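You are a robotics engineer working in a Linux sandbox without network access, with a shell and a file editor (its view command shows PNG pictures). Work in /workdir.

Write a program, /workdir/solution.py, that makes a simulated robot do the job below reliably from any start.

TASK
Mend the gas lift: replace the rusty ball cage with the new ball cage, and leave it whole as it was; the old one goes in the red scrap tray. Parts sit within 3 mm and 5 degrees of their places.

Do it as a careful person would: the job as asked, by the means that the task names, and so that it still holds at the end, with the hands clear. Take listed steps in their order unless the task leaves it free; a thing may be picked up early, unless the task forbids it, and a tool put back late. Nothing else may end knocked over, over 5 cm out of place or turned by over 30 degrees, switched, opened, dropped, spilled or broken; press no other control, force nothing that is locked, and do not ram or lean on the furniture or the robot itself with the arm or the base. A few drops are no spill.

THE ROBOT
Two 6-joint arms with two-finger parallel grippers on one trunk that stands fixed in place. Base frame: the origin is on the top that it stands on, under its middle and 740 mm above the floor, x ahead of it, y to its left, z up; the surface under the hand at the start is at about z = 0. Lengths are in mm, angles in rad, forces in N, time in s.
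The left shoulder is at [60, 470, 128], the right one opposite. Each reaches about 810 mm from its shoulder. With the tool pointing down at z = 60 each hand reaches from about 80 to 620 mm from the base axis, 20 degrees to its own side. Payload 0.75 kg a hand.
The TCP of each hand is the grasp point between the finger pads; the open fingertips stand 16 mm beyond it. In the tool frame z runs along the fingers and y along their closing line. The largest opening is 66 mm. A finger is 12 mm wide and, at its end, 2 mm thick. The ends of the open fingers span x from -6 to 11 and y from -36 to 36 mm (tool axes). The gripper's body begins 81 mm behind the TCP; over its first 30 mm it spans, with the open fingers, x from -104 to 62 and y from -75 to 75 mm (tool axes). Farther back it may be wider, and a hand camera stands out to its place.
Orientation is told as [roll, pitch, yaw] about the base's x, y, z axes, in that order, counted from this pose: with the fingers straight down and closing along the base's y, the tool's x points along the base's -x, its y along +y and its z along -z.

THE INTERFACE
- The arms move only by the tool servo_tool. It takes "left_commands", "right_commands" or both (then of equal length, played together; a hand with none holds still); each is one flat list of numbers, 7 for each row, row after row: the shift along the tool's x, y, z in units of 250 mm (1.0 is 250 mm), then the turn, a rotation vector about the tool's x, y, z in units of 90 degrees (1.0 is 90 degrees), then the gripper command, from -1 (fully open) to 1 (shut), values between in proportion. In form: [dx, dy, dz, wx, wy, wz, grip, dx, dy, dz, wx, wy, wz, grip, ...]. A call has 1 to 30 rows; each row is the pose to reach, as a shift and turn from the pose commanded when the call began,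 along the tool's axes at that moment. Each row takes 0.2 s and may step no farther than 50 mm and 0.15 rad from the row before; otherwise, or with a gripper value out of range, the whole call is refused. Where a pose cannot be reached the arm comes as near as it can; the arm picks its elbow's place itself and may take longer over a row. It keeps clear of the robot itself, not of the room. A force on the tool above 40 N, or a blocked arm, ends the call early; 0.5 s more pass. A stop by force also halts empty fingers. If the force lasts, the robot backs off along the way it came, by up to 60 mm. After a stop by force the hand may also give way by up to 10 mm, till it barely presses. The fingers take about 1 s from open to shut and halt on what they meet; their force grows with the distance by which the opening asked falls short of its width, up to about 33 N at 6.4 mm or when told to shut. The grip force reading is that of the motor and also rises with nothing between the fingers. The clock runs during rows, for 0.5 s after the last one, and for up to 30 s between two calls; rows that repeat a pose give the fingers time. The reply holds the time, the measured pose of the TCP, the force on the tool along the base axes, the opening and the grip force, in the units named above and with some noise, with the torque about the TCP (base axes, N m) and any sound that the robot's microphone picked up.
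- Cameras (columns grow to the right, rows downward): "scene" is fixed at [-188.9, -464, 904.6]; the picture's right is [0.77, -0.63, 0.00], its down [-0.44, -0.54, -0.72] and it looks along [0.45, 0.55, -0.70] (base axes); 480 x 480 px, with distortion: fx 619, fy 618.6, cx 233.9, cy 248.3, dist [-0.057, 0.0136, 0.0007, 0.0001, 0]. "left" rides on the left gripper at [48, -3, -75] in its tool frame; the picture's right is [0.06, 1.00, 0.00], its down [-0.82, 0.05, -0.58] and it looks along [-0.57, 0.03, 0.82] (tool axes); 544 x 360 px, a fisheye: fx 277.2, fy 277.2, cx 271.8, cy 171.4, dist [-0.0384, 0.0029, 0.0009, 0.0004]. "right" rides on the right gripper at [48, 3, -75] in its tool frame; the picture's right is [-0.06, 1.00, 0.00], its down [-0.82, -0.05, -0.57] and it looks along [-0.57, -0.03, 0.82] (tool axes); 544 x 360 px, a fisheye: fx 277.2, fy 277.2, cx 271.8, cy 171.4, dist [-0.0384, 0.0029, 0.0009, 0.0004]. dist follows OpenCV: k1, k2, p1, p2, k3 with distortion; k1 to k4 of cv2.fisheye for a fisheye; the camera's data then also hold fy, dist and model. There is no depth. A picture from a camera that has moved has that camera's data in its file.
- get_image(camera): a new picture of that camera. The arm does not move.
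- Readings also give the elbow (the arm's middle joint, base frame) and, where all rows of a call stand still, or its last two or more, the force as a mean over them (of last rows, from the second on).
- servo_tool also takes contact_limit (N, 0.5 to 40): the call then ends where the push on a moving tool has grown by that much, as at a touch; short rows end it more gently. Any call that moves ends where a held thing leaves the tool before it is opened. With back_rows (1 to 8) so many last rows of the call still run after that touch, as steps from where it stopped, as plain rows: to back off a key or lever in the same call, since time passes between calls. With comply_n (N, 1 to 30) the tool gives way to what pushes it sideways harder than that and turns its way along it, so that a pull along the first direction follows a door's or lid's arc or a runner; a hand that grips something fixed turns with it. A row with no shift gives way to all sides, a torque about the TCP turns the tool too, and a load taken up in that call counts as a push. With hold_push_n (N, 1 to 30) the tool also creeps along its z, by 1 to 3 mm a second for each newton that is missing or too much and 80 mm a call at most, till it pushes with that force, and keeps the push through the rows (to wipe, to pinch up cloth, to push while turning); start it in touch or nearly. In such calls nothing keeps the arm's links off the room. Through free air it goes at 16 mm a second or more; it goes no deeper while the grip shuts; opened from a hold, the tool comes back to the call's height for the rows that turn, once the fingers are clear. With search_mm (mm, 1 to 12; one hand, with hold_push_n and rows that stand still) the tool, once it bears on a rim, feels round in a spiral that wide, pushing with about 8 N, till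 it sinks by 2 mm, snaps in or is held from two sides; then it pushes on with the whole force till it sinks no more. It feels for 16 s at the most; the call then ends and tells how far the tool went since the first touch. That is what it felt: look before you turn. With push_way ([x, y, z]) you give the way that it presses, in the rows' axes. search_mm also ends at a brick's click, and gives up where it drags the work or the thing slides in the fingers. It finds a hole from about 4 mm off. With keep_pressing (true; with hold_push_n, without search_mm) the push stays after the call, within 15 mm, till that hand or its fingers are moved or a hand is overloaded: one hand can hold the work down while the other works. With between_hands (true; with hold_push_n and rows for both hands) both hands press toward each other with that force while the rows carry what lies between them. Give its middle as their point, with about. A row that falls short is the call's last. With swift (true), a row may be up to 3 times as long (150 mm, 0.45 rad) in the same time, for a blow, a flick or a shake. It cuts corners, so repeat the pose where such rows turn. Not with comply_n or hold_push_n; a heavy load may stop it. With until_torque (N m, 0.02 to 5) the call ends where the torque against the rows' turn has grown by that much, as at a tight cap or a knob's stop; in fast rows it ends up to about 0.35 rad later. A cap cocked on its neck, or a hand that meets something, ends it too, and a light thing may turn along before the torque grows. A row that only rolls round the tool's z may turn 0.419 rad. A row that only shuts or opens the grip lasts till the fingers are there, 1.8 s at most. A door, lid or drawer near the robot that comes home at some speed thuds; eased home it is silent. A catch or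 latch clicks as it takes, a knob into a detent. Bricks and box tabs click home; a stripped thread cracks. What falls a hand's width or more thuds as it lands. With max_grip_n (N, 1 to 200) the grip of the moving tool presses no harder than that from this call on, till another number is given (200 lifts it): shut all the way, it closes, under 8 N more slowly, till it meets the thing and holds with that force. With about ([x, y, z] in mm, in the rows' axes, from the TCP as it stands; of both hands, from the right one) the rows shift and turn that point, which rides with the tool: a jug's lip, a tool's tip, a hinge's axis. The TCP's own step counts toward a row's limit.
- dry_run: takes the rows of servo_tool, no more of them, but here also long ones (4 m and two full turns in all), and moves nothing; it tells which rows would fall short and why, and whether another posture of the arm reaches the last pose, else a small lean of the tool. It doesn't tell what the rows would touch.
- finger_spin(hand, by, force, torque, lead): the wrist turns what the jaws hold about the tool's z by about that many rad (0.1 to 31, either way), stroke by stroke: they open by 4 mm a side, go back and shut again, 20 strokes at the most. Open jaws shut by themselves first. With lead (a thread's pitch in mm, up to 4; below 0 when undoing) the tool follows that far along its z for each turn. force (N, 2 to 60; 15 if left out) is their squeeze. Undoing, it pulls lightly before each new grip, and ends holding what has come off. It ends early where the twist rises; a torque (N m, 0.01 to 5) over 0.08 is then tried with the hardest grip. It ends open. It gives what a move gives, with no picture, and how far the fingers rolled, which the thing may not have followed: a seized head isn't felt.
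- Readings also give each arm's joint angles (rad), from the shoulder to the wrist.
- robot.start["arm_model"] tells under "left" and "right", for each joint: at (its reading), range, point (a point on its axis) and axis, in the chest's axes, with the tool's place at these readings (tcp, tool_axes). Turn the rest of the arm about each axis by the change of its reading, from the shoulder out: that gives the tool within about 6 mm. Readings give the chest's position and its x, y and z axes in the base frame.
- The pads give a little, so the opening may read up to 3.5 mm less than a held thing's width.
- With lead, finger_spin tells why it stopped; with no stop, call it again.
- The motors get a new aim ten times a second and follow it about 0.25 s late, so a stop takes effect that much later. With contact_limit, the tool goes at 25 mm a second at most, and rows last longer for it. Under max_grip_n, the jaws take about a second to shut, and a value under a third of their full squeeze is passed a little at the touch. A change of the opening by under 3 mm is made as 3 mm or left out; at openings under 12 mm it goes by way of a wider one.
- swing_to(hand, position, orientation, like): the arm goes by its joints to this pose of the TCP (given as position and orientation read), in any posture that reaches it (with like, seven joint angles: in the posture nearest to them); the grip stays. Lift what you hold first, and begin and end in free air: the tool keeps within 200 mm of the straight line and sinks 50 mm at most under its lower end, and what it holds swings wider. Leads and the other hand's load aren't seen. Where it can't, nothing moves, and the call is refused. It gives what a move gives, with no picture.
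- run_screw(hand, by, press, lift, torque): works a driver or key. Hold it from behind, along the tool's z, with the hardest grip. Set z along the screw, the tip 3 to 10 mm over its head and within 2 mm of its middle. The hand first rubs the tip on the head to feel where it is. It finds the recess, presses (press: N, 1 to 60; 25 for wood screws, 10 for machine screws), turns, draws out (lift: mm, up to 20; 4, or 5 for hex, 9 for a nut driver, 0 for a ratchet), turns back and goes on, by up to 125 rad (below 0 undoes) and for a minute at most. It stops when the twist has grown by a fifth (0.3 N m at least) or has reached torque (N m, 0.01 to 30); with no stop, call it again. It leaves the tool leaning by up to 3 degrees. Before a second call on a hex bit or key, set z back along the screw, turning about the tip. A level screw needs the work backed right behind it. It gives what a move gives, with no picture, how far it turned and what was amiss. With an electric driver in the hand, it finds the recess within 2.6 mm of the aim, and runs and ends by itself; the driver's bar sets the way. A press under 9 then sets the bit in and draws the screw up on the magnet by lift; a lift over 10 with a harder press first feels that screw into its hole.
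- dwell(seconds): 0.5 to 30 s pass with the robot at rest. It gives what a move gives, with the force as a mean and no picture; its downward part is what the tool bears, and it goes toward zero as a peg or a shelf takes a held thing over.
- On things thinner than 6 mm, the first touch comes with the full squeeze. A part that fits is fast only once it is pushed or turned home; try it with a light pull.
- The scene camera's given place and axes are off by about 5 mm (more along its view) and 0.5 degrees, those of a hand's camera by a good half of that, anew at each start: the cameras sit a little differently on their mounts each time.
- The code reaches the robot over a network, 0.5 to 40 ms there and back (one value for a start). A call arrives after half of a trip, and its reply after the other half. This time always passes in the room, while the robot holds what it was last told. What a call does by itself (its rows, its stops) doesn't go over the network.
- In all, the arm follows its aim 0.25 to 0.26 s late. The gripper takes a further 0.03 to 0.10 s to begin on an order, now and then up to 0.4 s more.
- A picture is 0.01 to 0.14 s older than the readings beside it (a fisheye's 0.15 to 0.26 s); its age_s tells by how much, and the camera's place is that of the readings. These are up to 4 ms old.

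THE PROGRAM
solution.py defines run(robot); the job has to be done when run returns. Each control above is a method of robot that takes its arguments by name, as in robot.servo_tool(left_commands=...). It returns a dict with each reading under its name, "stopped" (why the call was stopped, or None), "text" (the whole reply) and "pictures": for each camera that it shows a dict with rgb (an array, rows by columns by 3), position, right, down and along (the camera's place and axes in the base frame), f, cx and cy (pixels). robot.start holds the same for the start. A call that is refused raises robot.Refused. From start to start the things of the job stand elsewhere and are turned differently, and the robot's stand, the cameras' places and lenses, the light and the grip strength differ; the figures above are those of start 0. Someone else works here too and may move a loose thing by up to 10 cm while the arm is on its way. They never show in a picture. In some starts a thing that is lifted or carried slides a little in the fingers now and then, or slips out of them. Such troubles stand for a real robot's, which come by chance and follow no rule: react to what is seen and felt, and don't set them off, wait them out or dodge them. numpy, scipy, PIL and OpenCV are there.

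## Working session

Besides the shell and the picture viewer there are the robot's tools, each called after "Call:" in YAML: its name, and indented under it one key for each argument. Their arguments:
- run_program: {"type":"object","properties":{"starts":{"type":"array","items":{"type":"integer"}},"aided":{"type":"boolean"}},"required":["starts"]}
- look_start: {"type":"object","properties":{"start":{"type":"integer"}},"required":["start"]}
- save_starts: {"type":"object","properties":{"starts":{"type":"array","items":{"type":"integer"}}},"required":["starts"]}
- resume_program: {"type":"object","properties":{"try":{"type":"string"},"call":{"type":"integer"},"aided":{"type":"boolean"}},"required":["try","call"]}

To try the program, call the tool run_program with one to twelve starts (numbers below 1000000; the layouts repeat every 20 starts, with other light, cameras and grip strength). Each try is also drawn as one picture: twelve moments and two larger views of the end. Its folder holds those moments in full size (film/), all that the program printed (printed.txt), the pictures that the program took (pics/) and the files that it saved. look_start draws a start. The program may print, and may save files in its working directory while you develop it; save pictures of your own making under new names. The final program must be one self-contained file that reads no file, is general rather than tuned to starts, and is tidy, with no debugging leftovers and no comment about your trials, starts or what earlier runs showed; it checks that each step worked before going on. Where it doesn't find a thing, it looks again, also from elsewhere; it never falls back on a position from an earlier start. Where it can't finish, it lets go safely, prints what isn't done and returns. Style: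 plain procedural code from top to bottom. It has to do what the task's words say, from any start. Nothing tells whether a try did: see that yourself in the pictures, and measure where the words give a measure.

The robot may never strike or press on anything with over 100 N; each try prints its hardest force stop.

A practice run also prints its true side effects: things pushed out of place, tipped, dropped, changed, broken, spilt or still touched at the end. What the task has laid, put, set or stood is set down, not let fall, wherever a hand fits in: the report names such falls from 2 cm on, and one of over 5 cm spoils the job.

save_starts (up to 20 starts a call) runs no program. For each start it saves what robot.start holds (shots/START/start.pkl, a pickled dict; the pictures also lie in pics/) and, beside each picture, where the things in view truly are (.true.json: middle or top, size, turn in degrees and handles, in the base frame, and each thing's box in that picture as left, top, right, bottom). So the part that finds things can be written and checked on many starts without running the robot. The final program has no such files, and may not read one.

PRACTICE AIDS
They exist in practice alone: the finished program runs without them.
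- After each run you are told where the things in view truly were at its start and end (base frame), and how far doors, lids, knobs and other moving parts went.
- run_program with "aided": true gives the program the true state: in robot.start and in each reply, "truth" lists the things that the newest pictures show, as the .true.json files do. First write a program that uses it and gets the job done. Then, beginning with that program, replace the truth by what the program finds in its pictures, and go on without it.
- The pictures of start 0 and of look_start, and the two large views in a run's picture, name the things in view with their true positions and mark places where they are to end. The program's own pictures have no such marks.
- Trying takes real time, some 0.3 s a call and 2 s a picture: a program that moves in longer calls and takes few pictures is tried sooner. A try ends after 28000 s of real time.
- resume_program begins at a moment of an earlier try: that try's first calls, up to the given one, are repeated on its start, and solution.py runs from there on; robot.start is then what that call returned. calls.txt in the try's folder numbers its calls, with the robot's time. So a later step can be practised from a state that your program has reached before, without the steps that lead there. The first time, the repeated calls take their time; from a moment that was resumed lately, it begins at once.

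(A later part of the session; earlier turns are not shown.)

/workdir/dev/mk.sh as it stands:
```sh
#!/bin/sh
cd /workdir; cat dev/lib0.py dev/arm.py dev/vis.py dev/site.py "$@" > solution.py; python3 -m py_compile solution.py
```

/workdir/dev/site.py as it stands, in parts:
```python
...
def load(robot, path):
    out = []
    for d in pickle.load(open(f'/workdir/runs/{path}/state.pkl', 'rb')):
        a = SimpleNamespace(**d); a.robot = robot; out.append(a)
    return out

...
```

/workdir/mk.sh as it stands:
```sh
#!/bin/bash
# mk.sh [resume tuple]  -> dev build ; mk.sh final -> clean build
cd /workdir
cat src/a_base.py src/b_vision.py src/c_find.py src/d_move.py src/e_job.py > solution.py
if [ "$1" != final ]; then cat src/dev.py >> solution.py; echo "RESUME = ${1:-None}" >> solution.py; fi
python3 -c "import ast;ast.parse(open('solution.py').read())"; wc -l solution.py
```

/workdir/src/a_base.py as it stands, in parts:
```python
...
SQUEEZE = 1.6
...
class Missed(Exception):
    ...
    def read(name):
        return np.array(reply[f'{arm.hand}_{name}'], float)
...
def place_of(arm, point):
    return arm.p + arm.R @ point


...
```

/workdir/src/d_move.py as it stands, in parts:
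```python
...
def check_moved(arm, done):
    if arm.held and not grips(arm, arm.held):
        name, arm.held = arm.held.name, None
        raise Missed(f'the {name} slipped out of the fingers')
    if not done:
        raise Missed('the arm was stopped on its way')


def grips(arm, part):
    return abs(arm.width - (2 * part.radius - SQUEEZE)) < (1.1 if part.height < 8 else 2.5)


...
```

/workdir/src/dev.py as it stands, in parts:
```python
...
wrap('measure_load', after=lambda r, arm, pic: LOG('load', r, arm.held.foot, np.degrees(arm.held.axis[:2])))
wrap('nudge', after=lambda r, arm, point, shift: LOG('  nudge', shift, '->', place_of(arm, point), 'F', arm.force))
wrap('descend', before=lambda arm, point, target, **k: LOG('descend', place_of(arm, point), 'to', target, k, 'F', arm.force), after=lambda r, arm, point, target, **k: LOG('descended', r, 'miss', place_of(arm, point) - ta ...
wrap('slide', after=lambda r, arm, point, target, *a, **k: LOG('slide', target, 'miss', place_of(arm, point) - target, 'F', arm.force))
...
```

```bash
cd /workdir; ls runs/017_start0 runs/017_start0/film; grep -v "  nudge" runs/017_start0/log.txt | tail -90; cat dev/mont.py
```

```text
runs/017_start0:
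calls.txt
film
film.png
log.txt
p001.pkl
p002.pkl
p003.pkl
p004.pkl
p005.pkl
p006.pkl
p007.pkl
p008.pkl
p009.pkl
p010.pkl
p011.pkl
p012.pkl
p013.pkl
p014.pkl
p015.pkl
p016.pkl
p017.pkl
p018.pkl
p019.pkl
p020.pkl
p021.pkl
p022.pkl
p023.pkl
p024.pkl
p025.pkl
p026.pkl
p027.pkl
p028.pkl
p029.pkl
p030.pkl
p031.pkl
p032.pkl
p033.pkl
p034.pkl
p035.pkl
p036.pkl
p037.pkl
pics
printed.txt
s_121.pkl
s_141.pkl
s_167.pkl
s_223.pkl
s_28.pkl
s_5.pkl
s_51.pkl
s_74.pkl
s_98.pkl
solution.py

runs/017_start0/film:
00_0s.png
01_26s.png
02_45s.png
03_69s.png
04_85s.png
05_111s.png
06_133s.png
07_167s.png
08_198s.png
09_250s.png
10_296s.png
11_356s.png
[ 226  293.1] fit_part race 0.76 [ 172.1 -244.7   -0.2] d [ 1.2  0.7 -2.3] tilt [0.1 0.0]
[ 226  293.1] fit_part race 0.30 [ 256.0 -102.4    0.9] d [-0.2  0.0 -1.2] tilt [-0.1 -0.1]
[ 226  293.1] fit_part race 0.33 [285.1 -97.9   1.4] d [-0.9  1.7 -0.6] tilt [-0.1  0.1]
[ 226  293.1] fit_part race 0.37 [ 285.8 -150.7    2.1] d [ 0.7 -1.0  0.1] tilt [-0.0 -0.1]
[ 227  296.0] travel True [ 172.1 -244.7   28.8] miss [1.7 1.1 1.1] [ 0.1 -0.5 -0.1] sag [ -1.4 -10.5  -3.9  13.3   1.9  -8.7]
[ 228  296.0] look p026 tip [ 173.7 -243.5   29.8] w 40.3
[ 228  296.0] fit_part race 0.61 [ 171.0 -244.2   -2.1] d [-0.1  0.5 -1.9] tilt [ 0.0 -0.1]
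[ 228  296.0] fit_part race 0.11 [ 196.2 -274.1    1.3] d [-0.9  0.4  1.5] tilt [-0.0 -0.0]
[ 228  296.0] fit_part race 0.15 [ 230.3 -257.3   -1.0] d [ 0.8 -0.5 -0.8] tilt [ 0.0 -0.1]
[ 228  296.0] fit_part race 0.02 [ 201.4 -248.9    3.0] d [ 0.6 -0.5  3.3] tilt [0.0 0.0]
[ 229  297.8] slide [ 171.0 -244.2    5.9] miss [ 0.7 -0.6 -0.6] F [1.4 3.7 1.4]
[ 229  297.8] descend [ 171.6 -244.8    5.3] to [ 171.0 -244.2  -10.1] {} F [1.4 3.7 1.4]
[ 232  300.0] descended True miss [ 0.1 -0.8 11.5]
[ 233  300.7] ease tip [ 171.2 -245.1    1.5] F [-1.1 -0.6  2.2]
[ 234  302.1] grip 0 -> 24.4 tip [ 171.2 -245.9    1.8] F [-1.9 -3.6 -0.1]
[ 235  303.8] slide [ 171.2 -245.9   36.8] miss [1.0 0.6 1.8] F [ 0.0 -2.6 -2.9]
[ 236  308.5] travel True [ 290.6 -156.0  279.5] miss [-1.7  1.7 -0.1] [-0.0  0.3  0.7] sag [ -3.1 -12.1   1.5  13.5  -2.7  -4.1]
[ 237  308.5] look p027 tip [ 288.8 -154.3  279.4] w 24.4
[ 237  308.5] fit_lift 0.70 moves tip by [-0.1 -0.4 -0.5] off [ 0.4 -0.1 -0.1 -0.8 -0.9  0.5] [ 290.6 -156.0]
[ 237  308.5] fit_part race 0.45 [ 289.0 -155.0  278.3] d [ 0.2 -0.3 -0.6] tilt [2.7 1.8]
[ 237  308.5] fit_part race 0.65 [ 288.7 -154.6  277.3] d [-0.1  0.1 -1.6] tilt [ 1.9 -4.0]
[ 237  308.5] load True [ 2.4  0.1 17.6] [ 2.5 -3.7]
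[ 238  310.0] slide [ 290.6 -156.0  269.5] miss [-0.4  1.1 -3.7] F [3.3 4.6 4.8]
[ 239  311.5] slide [ 290.6 -156.0  258.5] miss [ 0.5  1.6 -4.0] F [2.5 4.6 2.2]
[ 239  311.5] descend [ 291.0 -154.4  254.5] to [ 290.6 -156.0  245.5] {} F [2.5 4.6 2.2]
[ 247  317.4] descended False miss [-0.4 -0.3 -1.2]
[ 247  317.4] descend [ 290.1 -156.4  244.3] to [ 290.6 -156.0  227.0] {'step': 4, 'press': 7} F [3.9 4.7 5.9]
[ 249  318.8] PRINT race: the race slipped out of the fingers; trying again
[ 250  320.4] grip 40 -> 40.0 tip [ 291.5 -155.2  237.5] F [-1.0  0.2 -0.6]
[ 251  322.8] travel True [ 234.9 -190.1  270.0] miss [-1.1  0.1  0.0] [0.2 0.1 0.2] sag [ -4.2 -13.4  -5.9  11.7   3.8  -4.5]
[ 252  322.8] look p028 tip [ 233.8 -190.0  270.0] w 40.0
[ 252  322.8] fit_part race 0.40 [707.0 291.0   1.2] d [ 3.4 -2.4  1.2] tilt [ 0.0 -0.0]
[ 252  322.8] fit_part race 0.57 [580.5 155.5   3.0] d [0.6 1.0 3.0] tilt [ 0.0 -0.1]
[ 252  322.8] fit_part race 0.51 [ 336.6 -204.2    1.1] d [-1.1 -0.5  1.1] tilt [-0.0 -0.0]
[ 252  322.8] fit_part race 0.62 [ 247.9 -204.1    1.2] d [0.7 0.9 1.2] tilt [ 0.0 -0.0]
[ 253  325.8] travel True [143.2 -78.7 270.0] miss [-0.2 -2.3  2.4] [ 0.4 -0.1  0.0] sag [ -3.9  -5.8 -11.3  11.7   6.1  -4.3]
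[ 254  325.8] look p029 tip [142.9 -81.0 272.4] w 40.0
[ 254  325.8] fit_part race 0.40 [ 338.8 -109.1    0.5] d [ 0.1 -0.6 -0.7] tilt [-0.0  0.1]
[ 254  325.8] fit_part race 0.61 [ 248.9 -109.0    3.2] d [-1.6 -0.5  2.0] tilt [-0.0  0.0]
[ 254  325.8] fit_part race 0.34 [520.1 -86.8  -1.1] d [-1.5 -1.4 -2.2] tilt [-0.0 -0.0]
[ 254  325.8] fit_part race 0.41 [489.1 -59.8   2.4] d [ 0.8 -2.5  1.3] tilt [-0.1  0.0]
[ 255  328.8] travel True [266.6 -81.5 270.0] miss [-0.1  0.5 -1.8] [-0.0 -0.0  0.3] sag [ -4.5  -5.2 -16.1  11.8  10.2  -3.1]
[ 256  328.8] look p030 tip [266.4 -81.0 268.2] w 40.0
[ 256  328.8] fit_part race 0.50 [686.6 386.0   5.2] d [ 3.8 -2.0  2.0] tilt [0.0 0.1]
[ 256  328.8] fit_part race 0.51 [ 387.1 -230.1    1.5] d [-0.8 -1.7 -1.7] tilt [ 0.1 -0.1]
[ 256  328.8] fit_part race 0.45 [ 335.8 -108.3    1.9] d [-0.5 -0.9 -1.3] tilt [0.0 0.0]
[ 256  328.8] fit_part race 0.46 [571.9 255.1   2.9] d [ 0.1  0.8 -0.4] tilt [0.1 0.0]
[ 257  333.6] travel True [ 387.1 -230.1   30.5] miss [ 2.2 -0.5  1.0] [ 0.0  0.1 -0.2] sag [ -1.5  -7.1 -10.8  11.4   6.3  -1.7]
[ 258  333.6] look p031 tip [ 389.3 -230.6   31.5] w 40.0
[ 258  333.6] fit_part race 0.28 [ 327.1 -196.0   -4.1] d [-1.4  3.5 -5.6] tilt [-0.1  0.1]
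[ 258  333.6] fit_part race 0.27 [ 336.1 -202.9    0.8] d [-0.8  0.3 -0.7] tilt [-0.0  0.0]
[ 258  333.6] fit_part race 0.17 [ 363.3 -199.3    3.2] d [-2.4  1.2  1.7] tilt [-0.0  0.0]
[ 258  333.6] fit_part race 0.16 [ 358.1 -193.4    1.3] d [-0.1 -0.4 -0.3] tilt [ 0.0 -0.0]
[ 259  336.6] travel True [ 345.8 -305.0  270.0] miss [-1.1  0.5  1.9] [ 0.2  0.1 -0.0] sag [-2.0 -6.0 -8.1 10.6  3.1 -3.1]
[ 260  336.6] look p032 tip [ 344.7 -304.5  271.9] w 40.0
[ 260  336.6] fit_part race 0.64 [728.5  13.6   4.9] d [ 2.0 -1.4  3.4] tilt [-0.1 -0.0]
[ 260  336.6] fit_part race 0.42 [658.4  37.5   3.0] d [ 3.4 -1.8  1.5] tilt [ 0.0 -0.0]
[ 260  336.6] fit_part race 0.58 [788.6 124.8   3.9] d [0.7 1.1 2.4] tilt [-0.0 -0.0]
[ 260  336.6] fit_part race 0.51 [260.2  90.0   0.1] d [-1.2 -0.4 -1.5] tilt [0.1 0.1]
[ 261  340.8] travel True [  82.7 -211.0  270.0] miss [-1.2 -0.2 -0.7] [-0.1 -0.2  0.0] sag [-6.5 -5.7 -9.9 11.5  3.4 -4.6]
[ 262  340.8] look p033 tip [  81.5 -211.1  269.3] w 40.0
[ 262  340.8] fit_part race 0.41 [-163.5 -218.8    1.3] d [1.7 1.6 1.3] tilt [ 0.1 -0.0]
[ 262  340.8] fit_part race 0.41 [ 342.6 -106.3   -0.6] d [ 0.0 -0.5 -0.7] tilt [0.0 0.1]
[ 262  340.8] fit_part race 0.43 [-141.7 -229.3    0.1] d [ 0.6 -1.3  0.1] tilt [0.1 0.0]
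[ 262  340.8] fit_part race 0.42 [ 249.1 -208.9    1.6] d [2.0 1.2 1.6] tilt [ 0.0 -0.0]
[ 263  345.0] travel True [ 412.2 -223.4  270.0] miss [-0.7 -1.4  6.1] [ 0.6 -0.7  0.2] sag [-4.9  1.7 -8.2 10.9  3.6 -3.4]
[ 264  345.0] look p034 tip [ 411.5 -224.7  276.1] w 40.0
[ 264  345.0] fit_part race 0.52 [933.6  95.5   3.5] d [1.6 0.1 3.4] tilt [-0.1 -0.0]
[ 264  345.0] fit_part race 0.65 [829.8 115.8  -0.3] d [-0.0 -0.3 -0.3] tilt [ 0.1 -0.0]
[ 264  345.0] fit_part race 0.43 [ 331.9 -103.1   -1.4] d [-1.1 -0.6 -1.5] tilt [0.0 0.0]
[ 264  345.0] fit_part race 0.55 [677.9 -41.2   2.1] d [ 3.4 -0.8  2.1] tilt [0.1 0.0]
[ 265  348.5] travel True [ 276.7 -431.8  270.0] miss [0.2 1.2 1.1] [ 0.3 -0.1 -0.3] sag [-4.9  1.9 -6.1  9.6  3.4 -4.9]
[ 266  348.5] look p035 tip [ 276.9 -430.6  271.1] w 40.0
[ 266  348.5] fit_part race 0.34 [ 250.8 -104.0    3.1] d [-0.1 -0.7  1.0] tilt [-0.0 -0.1]
[ 266  348.5] fit_part race 0.44 [ 334.9 -202.4    3.4] d [-0.0  0.2  1.3] tilt [0.0 0.0]
[ 266  348.5] fit_part race 0.38 [ 341.6 -106.1    1.8] d [ 2.8 -1.5 -0.3] tilt [-0.1 -0.0]
[ 266  348.5] fit_part race 0.20 [ 655.5 -359.9    2.8] d [-0.2  4.4  0.6] tilt [0.0 0.0]
[ 267  351.8] travel True [ 456.1 -414.3  270.0] miss [-0.4 -1.0  2.2] [ 0.4 -0.3  0.0] sag [-1.8  4.8 -5.7  8.1  3.7 -3.8]
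[ 268  351.8] look p036 tip [ 455.7 -415.3  272.2] w 40.0
[ 268  351.8] fit_part race 0.41 [ 334.9 -104.4    1.6] d [-2.0 -0.8 -0.6] tilt [-0.0 -0.1]
[ 268  351.8] fit_part race 0.55 [496.5 -46.1   2.6] d [0.1 0.0 0.5] tilt [-0.0 -0.1]
[ 268  351.8] fit_part race 0.45 [ 333.5 -123.0    2.5] d [-4.6 -0.3  0.4] tilt [-0.0  0.0]
[ 268  351.8] fit_part race 0.42 [ 485.0 -142.6    2.1] d [ 0.1  0.5 -0.1] tilt [-0.0  0.0]
[ 269  355.7] travel True [ 182.1 -324.5  270.0] miss [-0.4  0.1 -1.2] [-0.4  0.0  0.2] sag [-5.6  3.3 -7.2  9.1  3.5 -4.3]
[ 270  355.7] look p037 tip [ 181.7 -324.4  268.8] w 40.0
[ 270  355.7] fit_part race 0.62 [604.1 -18.2   3.0] d [ 0.1 -0.4  0.4] tilt [-0.0 -0.1]
[ 270  355.7] fit_part race 0.58 [601.2   9.1   1.6] d [-0.3  0.3 -1.0] tilt [0.0 0.0]
[ 270  355.7] fit_part race 0.65 [644.1 148.6   3.0] d [-1.6  2.0  0.4] tilt [-0.1  0.0]
[ 270  355.7] fit_part race 0.47 [ 246.9 -203.0    4.2] d [0.8 2.0 1.5] tilt [-0.0 -0.0]
[ 270  355.7] PRINT Stopped: the race was not found within reach
#!/usr/bin/env python3
# mont.py out dir cols scale x0,y0,x1,y1|- names...
import sys,cv2,numpy as np
out,d,cols,sc,crop=sys.argv[1:6]; cols=int(cols); sc=float(sc); ims=[]
for n in sys.argv[6:]:
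    im=cv2.imread(f'{d}/{n}.png')
    if im is None: print('missing',n); continue
    if crop!='-': x0,y0,x1,y1=map(int,crop.split(',')); im=im[y0:y1,x0:x1]
    im=cv2.resize(im,None,fx=sc,fy=sc,interpolation=cv2.INTER_CUBIC if sc>1 else cv2.INTER_AREA)
    if ims and im.shape!=ims[0].shape: im=cv2.resize(im,ims[0].shape[1::-1])
    cv2.putText(im,n,(4,14),0,.5,(0,255,255),1); ims.append(im)
while len(ims)%cols: ims.append(ims[0]*0)
cv2.imwrite(f'/workdir/v/{out}.png',np.vstack([np.hstack(ims[i:i+cols]) for i in range(0,len(ims),cols)]))
```

```bash
cd /workdir; tail -40 runs/017_start0/log.txt; tail -30 runs/017_start0/calls.txt | cut -c1-300
```

```text
[ 258  333.6] fit_part race 0.27 [ 336.1 -202.9    0.8] d [-0.8  0.3 -0.7] tilt [-0.0  0.0]
[ 258  333.6] fit_part race 0.17 [ 363.3 -199.3    3.2] d [-2.4  1.2  1.7] tilt [-0.0  0.0]
[ 258  333.6] fit_part race 0.16 [ 358.1 -193.4    1.3] d [-0.1 -0.4 -0.3] tilt [ 0.0 -0.0]
[ 259  336.6] travel True [ 345.8 -305.0  270.0] miss [-1.1  0.5  1.9] [ 0.2  0.1 -0.0] sag [-2.0 -6.0 -8.1 10.6  3.1 -3.1]
[ 260  336.6] look p032 tip [ 344.7 -304.5  271.9] w 40.0
[ 260  336.6] fit_part race 0.64 [728.5  13.6   4.9] d [ 2.0 -1.4  3.4] tilt [-0.1 -0.0]
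[ 260  336.6] fit_part race 0.42 [658.4  37.5   3.0] d [ 3.4 -1.8  1.5] tilt [ 0.0 -0.0]
[ 260  336.6] fit_part race 0.58 [788.6 124.8   3.9] d [0.7 1.1 2.4] tilt [-0.0 -0.0]
[ 260  336.6] fit_part race 0.51 [260.2  90.0   0.1] d [-1.2 -0.4 -1.5] tilt [0.1 0.1]
[ 261  340.8] travel True [  82.7 -211.0  270.0] miss [-1.2 -0.2 -0.7] [-0.1 -0.2  0.0] sag [-6.5 -5.7 -9.9 11.5  3.4 -4.6]
[ 262  340.8] look p033 tip [  81.5 -211.1  269.3] w 40.0
[ 262  340.8] fit_part race 0.41 [-163.5 -218.8    1.3] d [1.7 1.6 1.3] tilt [ 0.1 -0.0]
[ 262  340.8] fit_part race 0.41 [ 342.6 -106.3   -0.6] d [ 0.0 -0.5 -0.7] tilt [0.0 0.1]
[ 262  340.8] fit_part race 0.43 [-141.7 -229.3    0.1] d [ 0.6 -1.3  0.1] tilt [0.1 0.0]
[ 262  340.8] fit_part race 0.42 [ 249.1 -208.9    1.6] d [2.0 1.2 1.6] tilt [ 0.0 -0.0]
[ 263  345.0] travel True [ 412.2 -223.4  270.0] miss [-0.7 -1.4  6.1] [ 0.6 -0.7  0.2] sag [-4.9  1.7 -8.2 10.9  3.6 -3.4]
[ 264  345.0] look p034 tip [ 411.5 -224.7  276.1] w 40.0
[ 264  345.0] fit_part race 0.52 [933.6  95.5   3.5] d [1.6 0.1 3.4] tilt [-0.1 -0.0]
[ 264  345.0] fit_part race 0.65 [829.8 115.8  -0.3] d [-0.0 -0.3 -0.3] tilt [ 0.1 -0.0]
[ 264  345.0] fit_part race 0.43 [ 331.9 -103.1   -1.4] d [-1.1 -0.6 -1.5] tilt [0.0 0.0]
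[ 264  345.0] fit_part race 0.55 [677.9 -41.2   2.1] d [ 3.4 -0.8  2.1] tilt [0.1 0.0]
[ 265  348.5] travel True [ 276.7 -431.8  270.0] miss [0.2 1.2 1.1] [ 0.3 -0.1 -0.3] sag [-4.9  1.9 -6.1  9.6  3.4 -4.9]
[ 266  348.5] look p035 tip [ 276.9 -430.6  271.1] w 40.0
[ 266  348.5] fit_part race 0.34 [ 250.8 -104.0    3.1] d [-0.1 -0.7  1.0] tilt [-0.0 -0.1]
[ 266  348.5] fit_part race 0.44 [ 334.9 -202.4    3.4] d [-0.0  0.2  1.3] tilt [0.0 0.0]
[ 266  348.5] fit_part race 0.38 [ 341.6 -106.1    1.8] d [ 2.8 -1.5 -0.3] tilt [-0.1 -0.0]
[ 266  348.5] fit_part race 0.20 [ 655.5 -359.9    2.8] d [-0.2  4.4  0.6] tilt [0.0 0.0]
[ 267  351.8] travel True [ 456.1 -414.3  270.0] miss [-0.4 -1.0  2.2] [ 0.4 -0.3  0.0] sag [-1.8  4.8 -5.7  8.1  3.7 -3.8]
[ 268  351.8] look p036 tip [ 455.7 -415.3  272.2] w 40.0
[ 268  351.8] fit_part race 0.41 [ 334.9 -104.4    1.6] d [-2.0 -0.8 -0.6] tilt [-0.0 -0.1]
[ 268  351.8] fit_part race 0.55 [496.5 -46.1   2.6] d [0.1 0.0 0.5] tilt [-0.0 -0.1]
[ 268  351.8] fit_part race 0.45 [ 333.5 -123.0    2.5] d [-4.6 -0.3  0.4] tilt [-0.0  0.0]
[ 268  351.8] fit_part race 0.42 [ 485.0 -142.6    2.1] d [ 0.1  0.5 -0.1] tilt [-0.0  0.0]
[ 269  355.7] travel True [ 182.1 -324.5  270.0] miss [-0.4  0.1 -1.2] [-0.4  0.0  0.2] sag [-5.6  3.3 -7.2  9.1  3.5 -4.3]
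[ 270  355.7] look p037 tip [ 181.7 -324.4  268.8] w 40.0
[ 270  355.7] fit_part race 0.62 [604.1 -18.2   3.0] d [ 0.1 -0.4  0.4] tilt [-0.0 -0.1]
[ 270  355.7] fit_part race 0.58 [601.2   9.1   1.6] d [-0.3  0.3 -1.0] tilt [0.0 0.0]
[ 270  355.7] fit_part race 0.65 [644.1 148.6   3.0] d [-1.6  2.0  0.4] tilt [-0.1  0.0]
[ 270  355.7] fit_part race 0.47 [ 246.9 -203.0    4.2] d [0.8 2.0 1.5] tilt [-0.0 -0.0]
[ 270  355.7] PRINT Stopped: the race was not found within reach
241 313.0 s servo_tool
242 313.7 s servo_tool
243 314.4 s servo_tool
244 315.2 s servo_tool
245 315.9 s servo_tool
246 316.6 s servo_tool
247 317.4 s servo_tool
248 318.1 s servo_tool
249 318.8 s servo_tool
250 320.4 s servo_tool
251 322.8 s servo_tool
252 322.8 s get_image
253 325.8 s servo_tool
254 325.9 s get_image
255 328.8 s servo_tool
256 328.8 s get_image
257 333.6 s servo_tool
258 333.6 s get_image
259 336.6 s servo_tool
260 336.7 s get_image
261 340.8 s servo_tool
262 340.8 s get_image
263 345.0 s servo_tool
264 345.0 s get_image
265 348.5 s servo_tool
266 348.6 s get_image
267 351.8 s servo_tool
268 351.8 s get_image
269 355.7 s servo_tool
270 355.8 s get_image
```

```bash
cd /workdir; grep -n "\[ 24[0-9] \|\[ 250 " runs/017_start0/log.txt; ls runs/017_start0/pics | head -50; cat runs/017_start0/printed.txt | tail -20
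```

```text
359:[ 240  312.3]   nudge [-0.3 -1.1 -2.2] -> [ 290.4 -155.6  250.5] F [5.0 6.7 4.1]
360:[ 241  313.0]   nudge [ 0.1 -0.3 -1.7] -> [ 290.3 -155.7  249.6] F [5.0 6.5 5.1]
361:[ 242  313.7]   nudge [ 0.2 -0.3 -1.7] -> [ 290.6 -156.2  248.4] F [4.2 6.4 3.7]
362:[ 243  314.4]   nudge [-0.0  0.1 -1.7] -> [ 290.5 -156.9  247.4] F [2.6 6.8 4.8]
363:[ 244  315.2]   nudge [ 0.0  0.6 -0.6] -> [ 290.4 -156.6  246.6] F [5.3 5.4 4.8]
364:[ 245  315.9]   nudge [ 0.1  0.4 -0.6] -> [ 290.3 -156.5  246.2] F [4.8 5.2 4.6]
365:[ 246  316.6]   nudge [ 0.2  0.3 -0.6] -> [ 290.2 -156.5  246.1] F [1.9 2.3 3.1]
366:[ 247  317.4]   nudge [ 0.2  0.3 -0.6] -> [ 290.1 -156.4  244.3] F [3.9 4.7 5.9]
367:[ 247  317.4] descended False miss [-0.4 -0.3 -1.2]
368:[ 247  317.4] descend [ 290.1 -156.4  244.3] to [ 290.6 -156.0  227.0] {'step': 4, 'press': 7} F [3.9 4.7 5.9]
369:[ 248  318.1]   nudge [ 0.3  0.2 -4.3] -> [ 290.9 -155.5  241.0] F [3.7 5.5 4.9]
370:[ 249  318.8]   nudge [-0.2 -0.4 -4.3] -> [ 291.4 -155.1  236.0] F [4.0 7.1 5.4]
371:[ 249  318.8] PRINT race: the race slipped out of the fingers; trying again
372:[ 250  320.4] grip 40 -> 40.0 tip [ 291.5 -155.2  237.5] F [-1.0  0.2 -0.6]
000_left.json
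000_left.png
000_right.json
000_right.png
000_scene.json
000_scene.png
002_right.json
002_right.png
003_right.json
003_right.png
006_right.json
006_right.png
009_right.json
009_right.png
018_right.json
018_right.png
037_right.json
037_right.png
045_right.json
045_right.png
065_right.json
065_right.png
075_right.json
075_right.png
093_right.json
093_right.png
105_right.json
105_right.png
122_right.json
122_right.png
132_right.json
132_right.png
148_right.json
148_right.png
155_right.json
155_right.png
171_right.json
171_right.png
181_right.json
181_right.png
183_right.json
183_right.png
200_right.json
200_right.png
202_right.json
202_right.png
205_right.json
205_right.png
217_right.json
217_right.png
new cage: the fingers shut to 20.4 mm, not on the new cage; trying again
race: the race slipped out of the fingers; trying again
Stopped: the race was not found within reach
```

View /workdir/runs/017_start0/film.png

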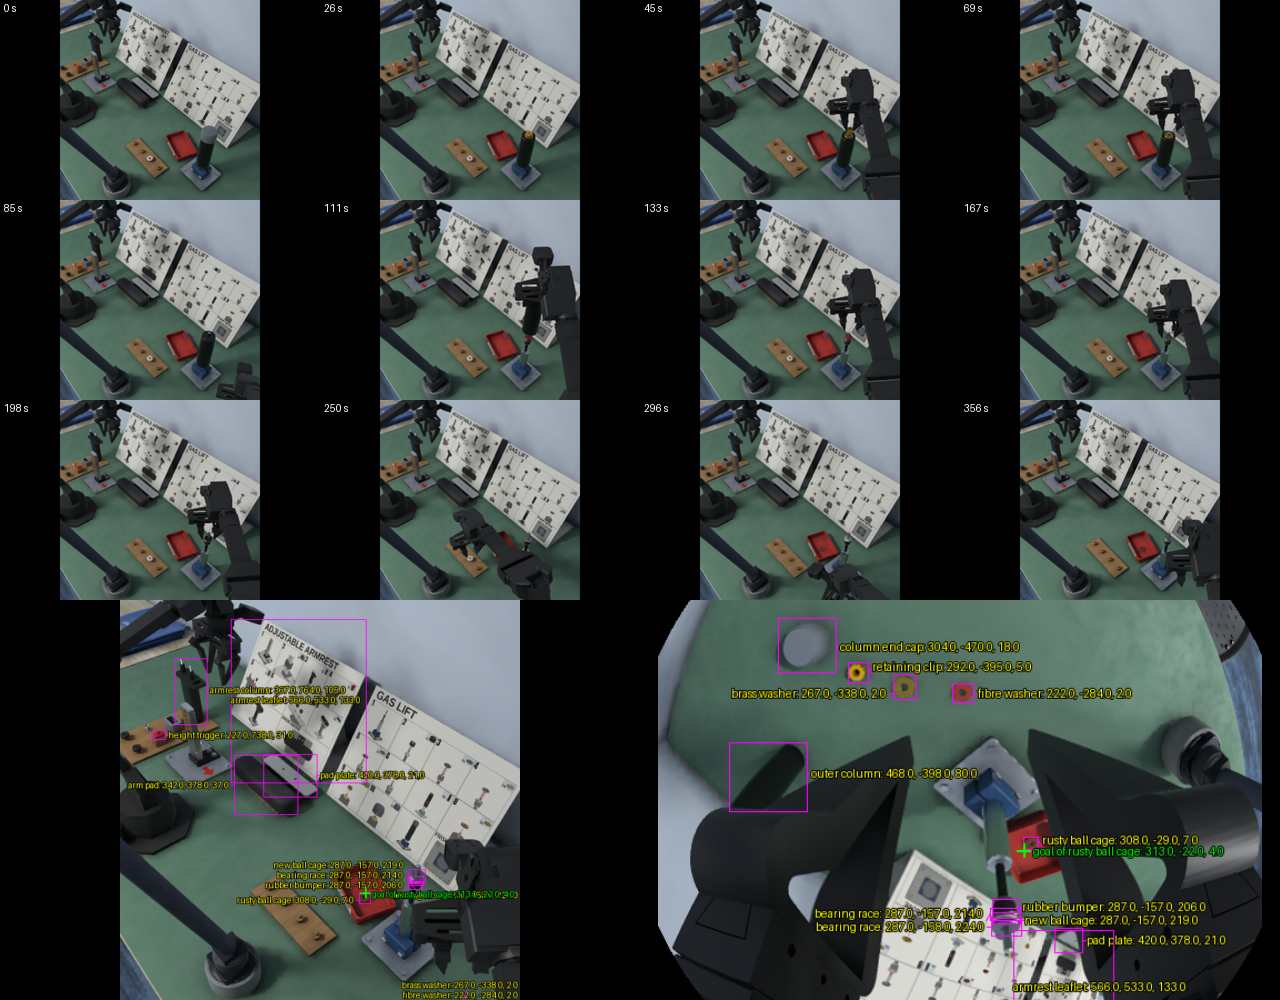

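```bash
cd /workdir; python3 - <<'E'
import re
s=open('src/d_move.py').read()
s=s.replace("""    if arm.held and not grips(arm, arm.held):""","""    if arm.held and arm.width < 2 * arm.held.radius - SQUEEZE - 4:""")
open('src/d_move.py','w').write(s)
s=open('src/dev.py').read()
s=s.replace("place_of(arm, point), 'F', arm.force))\nwrap('descend'","place_of(arm, point), 'F', arm.force, 'w', arm.width))\nwrap('descend'")
open('src/dev.py','w').write(s)
E
./mk.sh "('017_start0',223,8,14)"
```

```text
999 solution.py
```

Call:
resume_program:
  try: "017_start0"
  call: 223
  aided: true

```text
start 0: the program ran to its end; ended at 400 s after 95 calls; force stops 0; side effects: lift column is still touched; picture: runs/018_start0/film.png
truly, at the start (base frame, mm): new ball cage middle [167.0, 12.0, 22.0], turned -90.0 degrees; outer column middle [287.0, -157.0, 153.0], turned -90.0 degrees; column end cap middle [287.0, -157.0, 243.0], turned -90.0 degrees; red scrap tray top [313.0, -16.0, 4.0], turned -108.0 degrees; arm pad middle [342.0, 378.0, 37.0], turned -90.0 degrees; pad plate middle [420.0, 378.0, 21.0], turned -90.0 degrees; armrest leaflet middle [566.0, 533.0, 133.0], turned -90.0 degrees; armrest column middle [367.0, 764.0, 105.0], turned -90.0 degrees; height trigger middle [227.0, 738.0, 31.0], turned -90.0 degrees; post collar middle [292.0, 778.0, 24.0], turned -90.0 degrees
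truly, at the end (base frame, mm): new ball cage middle [287.0, -157.0, 219.0], turned -112.0 degrees; outer column middle [196.0, -278.0, 349.0], turned -89.0 degrees; brass washer middle [267.0, -338.0, 2.0], turned -113.0 degrees; retaining clip middle [292.0, -395.0, 5.0], turned -138.0 degrees; column end cap middle [304.0, -470.0, 18.0], turned -143.0 degrees; rusty ball cage middle [308.0, -29.0, 7.0], turned -144.0 degrees; red scrap tray top [313.0, -22.0, 4.0], turned -108.0 degrees; arm pad middle [342.0, 378.0, 37.0], turned -90.0 degrees; pad plate middle [420.0, 378.0, 21.0], turned -90.0 degrees; armrest leaflet middle [566.0, 533.0, 133.0], turned -90.0 degrees; armrest column middle [367.0, 764.0, 105.0], turned -90.0 degrees; height trigger middle [227.0, 738.0, 31.0], turned -90.0 degrees; post collar middle [292.0, 778.0, 24.0], turned -90.0 degrees
column: the lift does not look as it should; trying again
column: the lift does not look as it should; trying again
column: the lift does not look as it should; trying again
column: the lift does not look as it should; trying again
column: the lift does not look as it should; trying again
Stopped: the column could not be moved
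```

```bash
cd /workdir; cat runs/018_start0/log.txt | cut -c1-170 | grep -v "fit_part race 0.[0-3]" | sed -n 10,140p
```

```text
[ 228  295.9] fit_part race 0.63 [ 171.2 -243.8   -1.7] d [-0.1  0.4 -2.3] tilt [ 0.1 -0.2]
[ 229  297.8] slide [ 171.2 -243.8    6.3] miss [ 1.1 -0.8 -0.6] F [1.6 2.5 0.4]
[ 229  297.8] descend [ 172.3 -244.6    5.7] to [ 171.2 -243.8   -9.7] {} F [1.6 2.5 0.4]
[ 230  298.5]   nudge [-0.7  0.5 -1.9] -> [ 171.9 -244.1    3.9] F [2.5 4.2 1.5] w 40.3
[ 231  299.2]   nudge [-0.5  0.2 -1.9] -> [ 171.4 -245.2    1.6] F [2.3 4.7 1.4] w 40.3
[ 232  299.9]   nudge [-0.2  1.0 -1.9] -> [ 171.5 -245.2    1.6] F [ 2.5 -0.2 13.3] w 40.3
[ 232  299.9] descended True miss [ 0.3 -1.4 11.3]
[ 233  300.8] ease tip [ 171.7 -245.5    1.8] F [-1.6 -2.8 -3.1]
[ 234  301.9] grip 0 -> 24.4 tip [ 172.3 -246.4    1.6] F [-0.6  1.3 -0.3]
[ 235  303.8] slide [ 172.3 -246.4   36.6] miss [1.0 0.3 1.0] F [-1.2 -1.0 -3.5]
[ 236  308.6] travel True [ 290.6 -156.0  279.5] miss [-2.5  0.6  1.0] [-0.1  0.3  0.6] sag [ -3.6 -11.5  -0.1  12.9  -2.3  -4.9]
[ 237  308.6] look p027 tip [ 288.1 -155.4  280.5] w 24.4
[ 237  308.6] fit_lift 0.72 moves tip by [-0.0  0.1 -0.5] off [ 0.4 -0.1 -0.2 -0.8 -1.0  0.5] [ 290.6 -156.1]
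[ 237  308.6] fit_part race 0.59 [ 288.6 -155.2  280.0] d [ 0.5  0.1 -0.1] tilt [2.1 0.5]
[ 237  308.6] load True [ 2.1 -0.3 16.1] [-1.3 -1.3]
[ 238  310.0] slide [ 290.6 -156.1  269.5] miss [ 0.0  1.1 -3.9] F [3.2 4.1 3.7]
[ 239  311.4] slide [ 290.6 -156.1  258.5] miss [-0.2  1.1 -1.6] F [3.5 6.0 3.8]
[ 239  311.4] descend [ 290.3 -154.9  256.9] to [ 290.6 -156.1  245.5] {} F [3.5 6.0 3.8]
[ 240  312.1]   nudge [ 0.2 -0.8 -1.9] -> [ 290.6 -155.6  252.6] F [4.7 6.3 5.2] w 24.4
[ 241  312.8]   nudge [-0.0 -0.3 -1.8] -> [ 290.3 -156.0  251.7] F [4.2 6.0 4.5] w 24.4
[ 242  313.5]   nudge [ 0.2 -0.0 -1.8] -> [ 290.4 -156.2  250.4] F [4.2 5.6 5.8] w 24.4
[ 243  314.3]   nudge [ 0.1  0.1 -1.8] -> [ 290.4 -156.6  248.6] F [3.0 4.9 4.5] w 24.4
[ 244  315.0]   nudge [ 0.1  0.4 -1.8] -> [ 290.5 -156.8  247.3] F [3.9 4.1 4.9] w 24.4
[ 245  315.7]   nudge [ 0.1  0.5 -0.6] -> [ 290.5 -156.8  247.2] F [2.8 3.1 4.6] w 24.4
[ 246  316.4]   nudge [ 0.1  0.5 -0.6] -> [ 290.5 -156.8  247.2] F [1.8 0.9 2.6] w 24.4
[ 247  317.2]   nudge [ 0.1  0.5 -0.6] -> [ 290.4 -156.8  245.6] F [2.8 1.6 6.1] w 24.4
[ 247  317.2] descended False miss [-0.2 -0.8  0.1]
[ 247  317.2] descend [ 290.4 -156.8  245.6] to [ 290.6 -156.1  227.0] {'step': 4, 'press': 7} F [2.8 1.6 6.1]
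[ 248  317.9]   nudge [ 0.1  0.5 -3.7] -> [ 291.2 -155.2  242.3] F [3.9 3.8 5.6] w 23.3
[ 249  318.6]   nudge [-0.4 -0.6 -3.7] -> [ 291.1 -155.1  239.3] F [3.8 4.2 5.1] w 22.9
[ 250  319.3]   nudge [-0.3 -0.7 -3.7] -> [ 290.8 -155.6  235.6] F [2.9 4.7 3.8] w 22.9
[ 251  320.1]   nudge [-0.2 -0.3 -3.7] -> [ 290.8 -155.7  231.6] F [3.6 5.0 4.8] w 22.9
[ 252  320.8]   nudge [-0.2 -0.2 -3.7] -> [ 291.1 -155.7  227.6] F [4.1 5.2 3.4] w 22.9
[ 253  321.5]   nudge [-0.4 -0.2 -0.6] -> [ 290.8 -155.6  227.3] F [3.4 3.1 2.2] w 22.9
[ 253  321.5] descended False miss [0.3 0.4 0.3]
[ 253  321.5] descend [ 290.8 -155.6  227.3] to [ 290.6 -156.1  218.0] {'press': 5} F [3.4 3.1 2.2]
[ 254  322.2]   nudge [-0.2 -0.3 -1.9] -> [ 290.7 -156.0  225.8] F [5.0 5.9 3.7] w 22.9
[ 255  323.0]   nudge [-0.1 -0.0 -1.9] -> [ 290.9 -155.9  223.7] F [5.9 4.9 6.1] w 22.9
[ 256  323.7]   nudge [-0.2 -0.1 -1.9] -> [ 291.0 -155.8  223.4] F [5.2 6.6 9.4] w 22.9
[ 257  324.4]   nudge [-0.3 -0.2 -1.9] -> [ 290.9 -156.0  223.2] F [ 7.6  7.1 12.9] w 22.9
[ 257  324.4] descended True miss [0.3 0.0 5.2]
[ 258  325.2] ease tip [ 290.5 -156.1  223.4] F [-1.4 -1.6  1.4]
[ 259  326.3] grip 38 -> 38.1 tip [ 290.5 -156.0  223.5] F [-1.7 -2.4 -2.1]
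[ 260  328.2] slide [ 290.5 -156.0  263.5] miss [-0.3  0.0  1.7] F [-3.6 -4.9 -5.9]
[ 260  328.2] ===== fibre washer put_on real 323
[ 261  329.1] grip 38 -> 38.1 tip [ 290.2 -156.0  265.4] F [-2.3 -3.9 -4.8]
[ 262  333.1] travel True [ 210.0 -302.9   75.9] miss [ 0.7 -0.6  0.2] [ 0.4 -0.1 -0.2] sag [ -0.4 -10.4  -3.4  11.3   2.3  -3.4]
[ 263  333.1] look p028 tip [ 210.7 -303.4   76.1] w 38.1
[ 263  333.1] fit_part fibre washer 0.96 [ 226.8 -282.1   -1.9] d [ 1.1  1.0 -2.8] tilt [-0.1  0.2]
[ 263  333.1] fit_part fibre washer 0.68 [ 308.1 -399.9  -11.2] d [  8.7  -3.7 -12.1] tilt [ 0.4 -0.3]
[ 263  333.1] fit_part fibre washer 0.76 [ 263.8 -337.3   14.4] d [-6.4 -0.3 13.6] tilt [0.0 0.0]
[ 264  336.9] travel True [ 226.8 -282.1   26.6] miss [2.1 1.6 1.5] [ 0.4 -0.3 -0.1] sag [ 0.2 -9.7 -2.1 11.1  3.2 -3.2]
[ 265  336.9] look p029 tip [ 228.9 -280.5   28.1] w 38.1
[ 265  336.9] fit_part fibre washer 0.82 [ 226.2 -283.3    1.3] d [-0.9  0.2  3.1] tilt [-0.1 -0.1]
[ 266  338.4] slide [ 226.2 -283.3    9.3] miss [-0.3 -1.0 -0.6] F [2.8 3.1 0.7]
[ 266  338.4] descend [ 225.9 -284.4    8.7] to [ 226.2 -283.3   -6.7] {} F [2.8 3.1 0.7]
[ 267  339.2]   nudge [ 0.2  0.7 -1.9] -> [ 226.9 -283.4    7.6] F [1.7 1.8 1.8] w 38.1
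[ 268  339.9]   nudge [-0.5  0.0 -1.9] -> [ 226.8 -283.0    6.5] F [2.8 1.8 2.4] w 38.1
[ 269  340.6]   nudge [-0.5 -0.2 -2.0] -> [ 226.0 -283.3    4.4] F [2.5 2.5 3.3] w 38.1
[ 270  341.4]   nudge [ 0.1 -0.0 -1.9] -> [ 226.3 -283.4    2.4] F [2.2 2.6 2.1] w 38.1
[ 271  342.1]   nudge [-0.1  0.1 -1.9] -> [ 226.3 -283.3    1.9] F [ 2.5  1.6 13.1] w 38.5
[ 271  342.1] descended True miss [0.2 0.0 8.6]
[ 272  342.8] ease tip [ 226.2 -283.3    1.9] F [-1.8  0.0  5.1]
[ 273  344.1] grip 0 -> 22.9 tip [ 226.5 -284.2    2.2] F [-2.8 -1.7 -0.2]
[ 274  345.9] slide [ 226.5 -284.2   37.2] miss [ 1.2 -0.0  1.7] F [-2.3 -2.1 -3.5]
[ 275  351.2] travel True [ 290.6 -156.1  279.5] miss [-2.7  2.3 -0.3] [-0.2  0.1  0.5] sag [ -3.9 -10.7   1.6  11.1  -2.3  -3.4]
[ 276  351.2] look p030 tip [ 287.8 -153.7  279.2] w 22.9
[ 276  351.2] fit_lift 0.66 moves tip by [-0.1 -0.5  0.3] off [ 0.3 -0.2 -0.1 -0.7 -1.0  0.5] [ 290.6 -156.0]
[ 276  351.2] fit_part fibre washer 0.61 [ 288.1 -154.0  278.6] d [ 0.4  0.2 -0.9] tilt [0.4 4.2]
[ 276  351.2] load True [ 2.1 -0.2 16.9] [-3.4  2.2]
[ 277  352.7] slide [ 290.6 -156.0  269.5] miss [ 0.5  1.0 -5.5] F [1.5 3.6 1.6]
[ 278  354.0] slide [ 290.6 -156.0  258.5] miss [ 0.1  0.9 -2.7] F [2.0 5.1 2.6]
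[ 278  354.0] descend [ 290.7 -155.2  255.8] to [ 290.6 -156.0  245.5] {} F [2.0 5.1 2.6]
[ 279  354.7]   nudge [-0.1 -0.6 -2.1] -> [ 290.9 -155.6  253.1] F [3.8 6.0 4.6] w 22.9
[ 280  355.4]   nudge [-0.2 -0.3 -1.9] -> [ 290.8 -155.6  252.3] F [3.6 5.2 4.4] w 22.9
[ 281  356.2]   nudge [-0.1 -0.3 -1.9] -> [ 290.4 -156.1  250.8] F [1.9 4.1 2.7] w 22.9
[ 282  356.9]   nudge [ 0.1  0.0 -1.9] -> [ 290.3 -156.5  249.6] F [3.8 5.7 4.3] w 22.9
[ 283  357.6]   nudge [ 0.2  0.3 -2.6] -> [ 290.4 -156.8  246.0] F [4.2 5.8 4.2] w 22.9
[ 284  358.4]   nudge [ 0.1  0.6 -0.6] -> [ 290.3 -156.6  245.8] F [2.3 2.5 2.9] w 22.9
[ 284  358.4] descended False miss [-0.3 -0.6  0.3]
[ 284  358.4] descend [ 290.3 -156.6  245.8] to [ 290.6 -156.0  231.0] {'step': 4, 'press': 7} F [2.3 2.5 2.9]
[ 285  359.1]   nudge [ 0.2  0.4 -3.7] -> [ 290.5 -156.5  242.7] F [3.1 4.3 5.5] w 22.9
[ 286  359.8]   nudge [ 0.0  0.3 -3.7] -> [ 290.4 -156.6  238.4] F [2.9 4.3 5.2] w 22.9
[ 287  360.5]   nudge [ 0.1  0.4 -3.7] -> [ 290.6 -156.5  235.8] F [2.3 2.3 5.4] w 22.9
[ 288  361.3]   nudge [ 0.0  0.3 -3.7] -> [ 290.5 -156.6  231.5] F [3.4 2.4 5.3] w 22.9
[ 288  361.3] descended False miss [-0.1 -0.6  0.5]
[ 288  361.3] descend [ 290.5 -156.6  231.5] to [ 290.6 -156.0  222.0] {'press': 5} F [3.4 2.4 5.3]
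[ 289  362.0]   nudge [ 0.1  0.4 -1.9] -> [ 290.5 -156.5  229.5] F [3.3 2.6 5.6] w 22.9
[ 290  362.7]   nudge [ 0.1  0.3 -1.9] -> [ 290.9 -156.5  228.3] F [2.3 0.8 6.3] w 22.9
[ 291  363.4]   nudge [-0.2  0.3 -1.9] -> [ 290.8 -156.5  227.8] F [ 2.7  1.2 11.8] w 22.9
[ 291  363.4] descended True miss [ 0.3 -0.4  5.8]
[ 292  364.2] ease tip [ 290.5 -156.4  228.5] F [3.0 3.6 5.1]
[ 293  366.1] grip 36 -> 35.9 tip [ 290.5 -156.4  228.8] F [-2.4 -2.8 -1.9]
[ 294  367.9] slide [ 290.5 -156.4  263.5] miss [-0.2  0.1  1.9] F [-2.6 -5.3 -6.2]
[ 294  367.9] ===== column put_on real 364
[ 295  370.0] grip 64 -> 63.6 tip [ 290.2 -156.3  265.9] F [-1.5 -1.9 -2.5]
[ 296  374.8] travel True [ 452.6 -400.0   77.7] miss [-0.4  0.2  1.8] [ 0.5 -0.2 -0.0] sag [ -2.0 -10.1  -2.5   8.4   0.4  -2.9]
[ 297  374.8] look p031 tip [ 452.2 -399.8   79.5] w 63.6
[ 297  374.8] fit_part column 0.25 [ 467.2 -396.4    2.8] d [0.8 0.0 0.1] tilt [-0.2  0.2]
[ 297  374.8] fit_part column 0.06 [ 444.4 -412.1    2.2] d [-0.5  0.4 -0.5] tilt [0.3 0.2]
[ 297  374.8] fit_part column 0.08 [ 405.1 -359.6    3.5] d [-0.5 -0.7  0.8] tilt [0.0 0.0]
[ 297  374.8] fit_part column 0.02 [ 428.2 -471.9    2.1] d [-0.6 -0.5 -0.6] tilt [0.0 0.0]
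[ 298  378.7] travel True [ 408.3 -407.9  172.7] miss [ 0.3  0.5 -0.3] [ 0.4 -0.1 -0.1] sag [-1.2 -9.6 -3.6  6.5  2.8 -2.3]
[ 299  378.7] look p032 tip [ 408.6 -407.4  172.4] w 63.6
[ 299  378.7] fit_part column 0.66 [ 474.4 -397.8   -0.4] d [ 3.4 -0.2 -3.1] tilt [-0.3  0.1]
[ 299  378.7] fit_part column 0.07 [ 432.0 -411.6   -1.3] d [ 0.3  0.3 -4.0] tilt [ 0.3 -0.2]
[ 299  378.7] fit_part column 0.27 [ 337.0 -320.8    1.6] d [-1.9  0.1 -1.1] tilt [0.3 0.6]
[ 299  378.7] fit_part column 0.10 [ 382.7 -304.7    4.2] d [-2.6  0.1  1.5] tilt [ 0.1 -0.3]
[ 300  381.2] travel True [ 474.4 -397.8  184.6] miss [ 0.2 -0.1 -0.0] [ 0.1  0.0 -0.2] sag [-1.1 -9.9 -3.5  6.3  3.1 -3.1]
[ 301  381.2] look p033 tip [ 478.6 -397.3  177.7] w 63.6
[ 301  381.2] fit_part column 0.57 [ 476.2 -395.3    1.0] d [0.7 1.5 1.3] tilt [-0.8 -0.7]
[ 301  381.2] fit_part column 0.13 [ 459.3 -315.4   -0.7] d [-0.1  1.0 -0.4] tilt [0.1 0.1]
[ 301  381.2] fit_part column 0.29 [ 523.6 -452.4   -1.6] d [ 1.7 -2.1 -1.2] tilt [-0.4  0.8]
[ 301  381.2] fit_part column 0.24 [ 524.8 -402.3   -2.4] d [ 1.1 -0.2 -2.1] tilt [0.0 0.8]
[ 302  383.4] slide [ 476.2 -395.3  129.0] miss [-0.4 -0.0  0.1] F [ 3.1 -0.3  1.9]
[ 302  383.4] descend [ 475.8 -395.3  129.1] to [ 476.2 -395.3  121.0] {} F [ 3.1 -0.3  1.9]
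[ 303  384.1]   nudge [ 0.3  0.0 -2.0] -> [ 476.3 -394.1  128.0] F [4.1 0.7 1.7] w 63.6
[ 304  384.9]   nudge [-0.0 -0.9 -2.0] -> [ 476.1 -396.7  126.2] F [3.8 0.5 2.3] w 63.6
[ 305  385.6]   nudge [ 0.1  1.0 -2.0] -> [ 475.9 -394.9  124.3] F [4.2 0.2 3.1] w 63.6
[ 306  386.3]   nudge [ 0.2 -0.3 -2.0] -> [ 476.2 -395.1  121.3] F [3.3 0.7 2.0] w 63.6
[ 306  386.3] descended False miss [0.0 0.2 0.3]
[ 307  387.6] grip 0 -> 48.5 tip [ 480.9 -396.1  114.5] F [1.2 0.1 0.3]
[ 308  389.4] slide [ 480.9 -396.1  149.5] miss [-1.2  0.1 -4.9] F [-2.0  0.2 -6.9]
[ 309  394.5] travel True [ 201.8 -276.9  269.5] miss [-1.3 -0.9  1.3] [ 0.0 -0.8  0.2] sag [-15.9  -8.6  -6.7  16.9  -0.1  -6.2]
[ 310  394.5] look p034 tip [ 202.8 -271.5  384.2] w 48.5
[ 310  394.5] fit_lift 0.00 moves tip by [0.0 0.0 0.0] off [ 0.3 -0.2 -0.1 -0.7 -1.0  0.5] [ 290.6 -156.0]
[ 310  394.5] fit_lift 0.00 moves tip by [0.0 0.0 0.0] off [ 0.3 -0.2 -0.1 -0.7 -1.0  0.5] [ 290.6 -156.0]
[ 310  394.5] fit_lift 0.00 moves tip by [0.0 0.0 0.0] off [ 0.3 -0.2 -0.1 -0.7 -1.0  0.5] [ 290.6 -156.0]
[ 310  394.5] PRINT column: the lift does not look as it should; trying again
[ 311  396.0] travel True [ 201.8 -276.9  269.5] miss [-0.8 -1.3  0.6] [ 0.0 -0.0 -0.2] sag [-17.6  -7.6  -6.7  17.9  -0.9  -7.6]
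[ 312  396.0] look p035 tip [ 204.8 -271.9  383.4] w 48.5
```

```bash
cd /workdir; cat > dev/pv.py <<'E'
#!/usr/bin/env python3
# pv.py run cols scale crop|- n n n ... : montage of pNNN.pkl pictures -> v/out.png
import sys,pickle,cv2,numpy as np
run,cols,sc,crop=sys.argv[1:5]; cols=int(cols); sc=float(sc); ims=[]
for n in sys.argv[5:]:
    r=run
    if ':' in n: r,n=n.split(':')
    im=pickle.load(open(f'/workdir/runs/{r}/p{int(n):03d}.pkl','rb'))[0]['rgb'][...,::-1].copy()
    if crop!='-': x0,y0,x1,y1=map(int,crop.split(',')); im=im[y0:y1,x0:x1]
    im=cv2.resize(im,None,fx=sc,fy=sc,interpolation=cv2.INTER_CUBIC if sc>1 else cv2.INTER_AREA)
    cv2.putText(im,n,(4,14),0,.5,(0,255,255),1); ims.append(im)
while len(ims)%cols: ims.append(ims[0]*0)
cv2.imwrite('/workdir/v/out.png',np.vstack([np.hstack(ims[i:i+cols]) for i in range(0,len(ims),cols)]))
E
python3 dev/pv.py 018_start0 2 1.1 - 27 32 33 34
```

```text
(no output)
```

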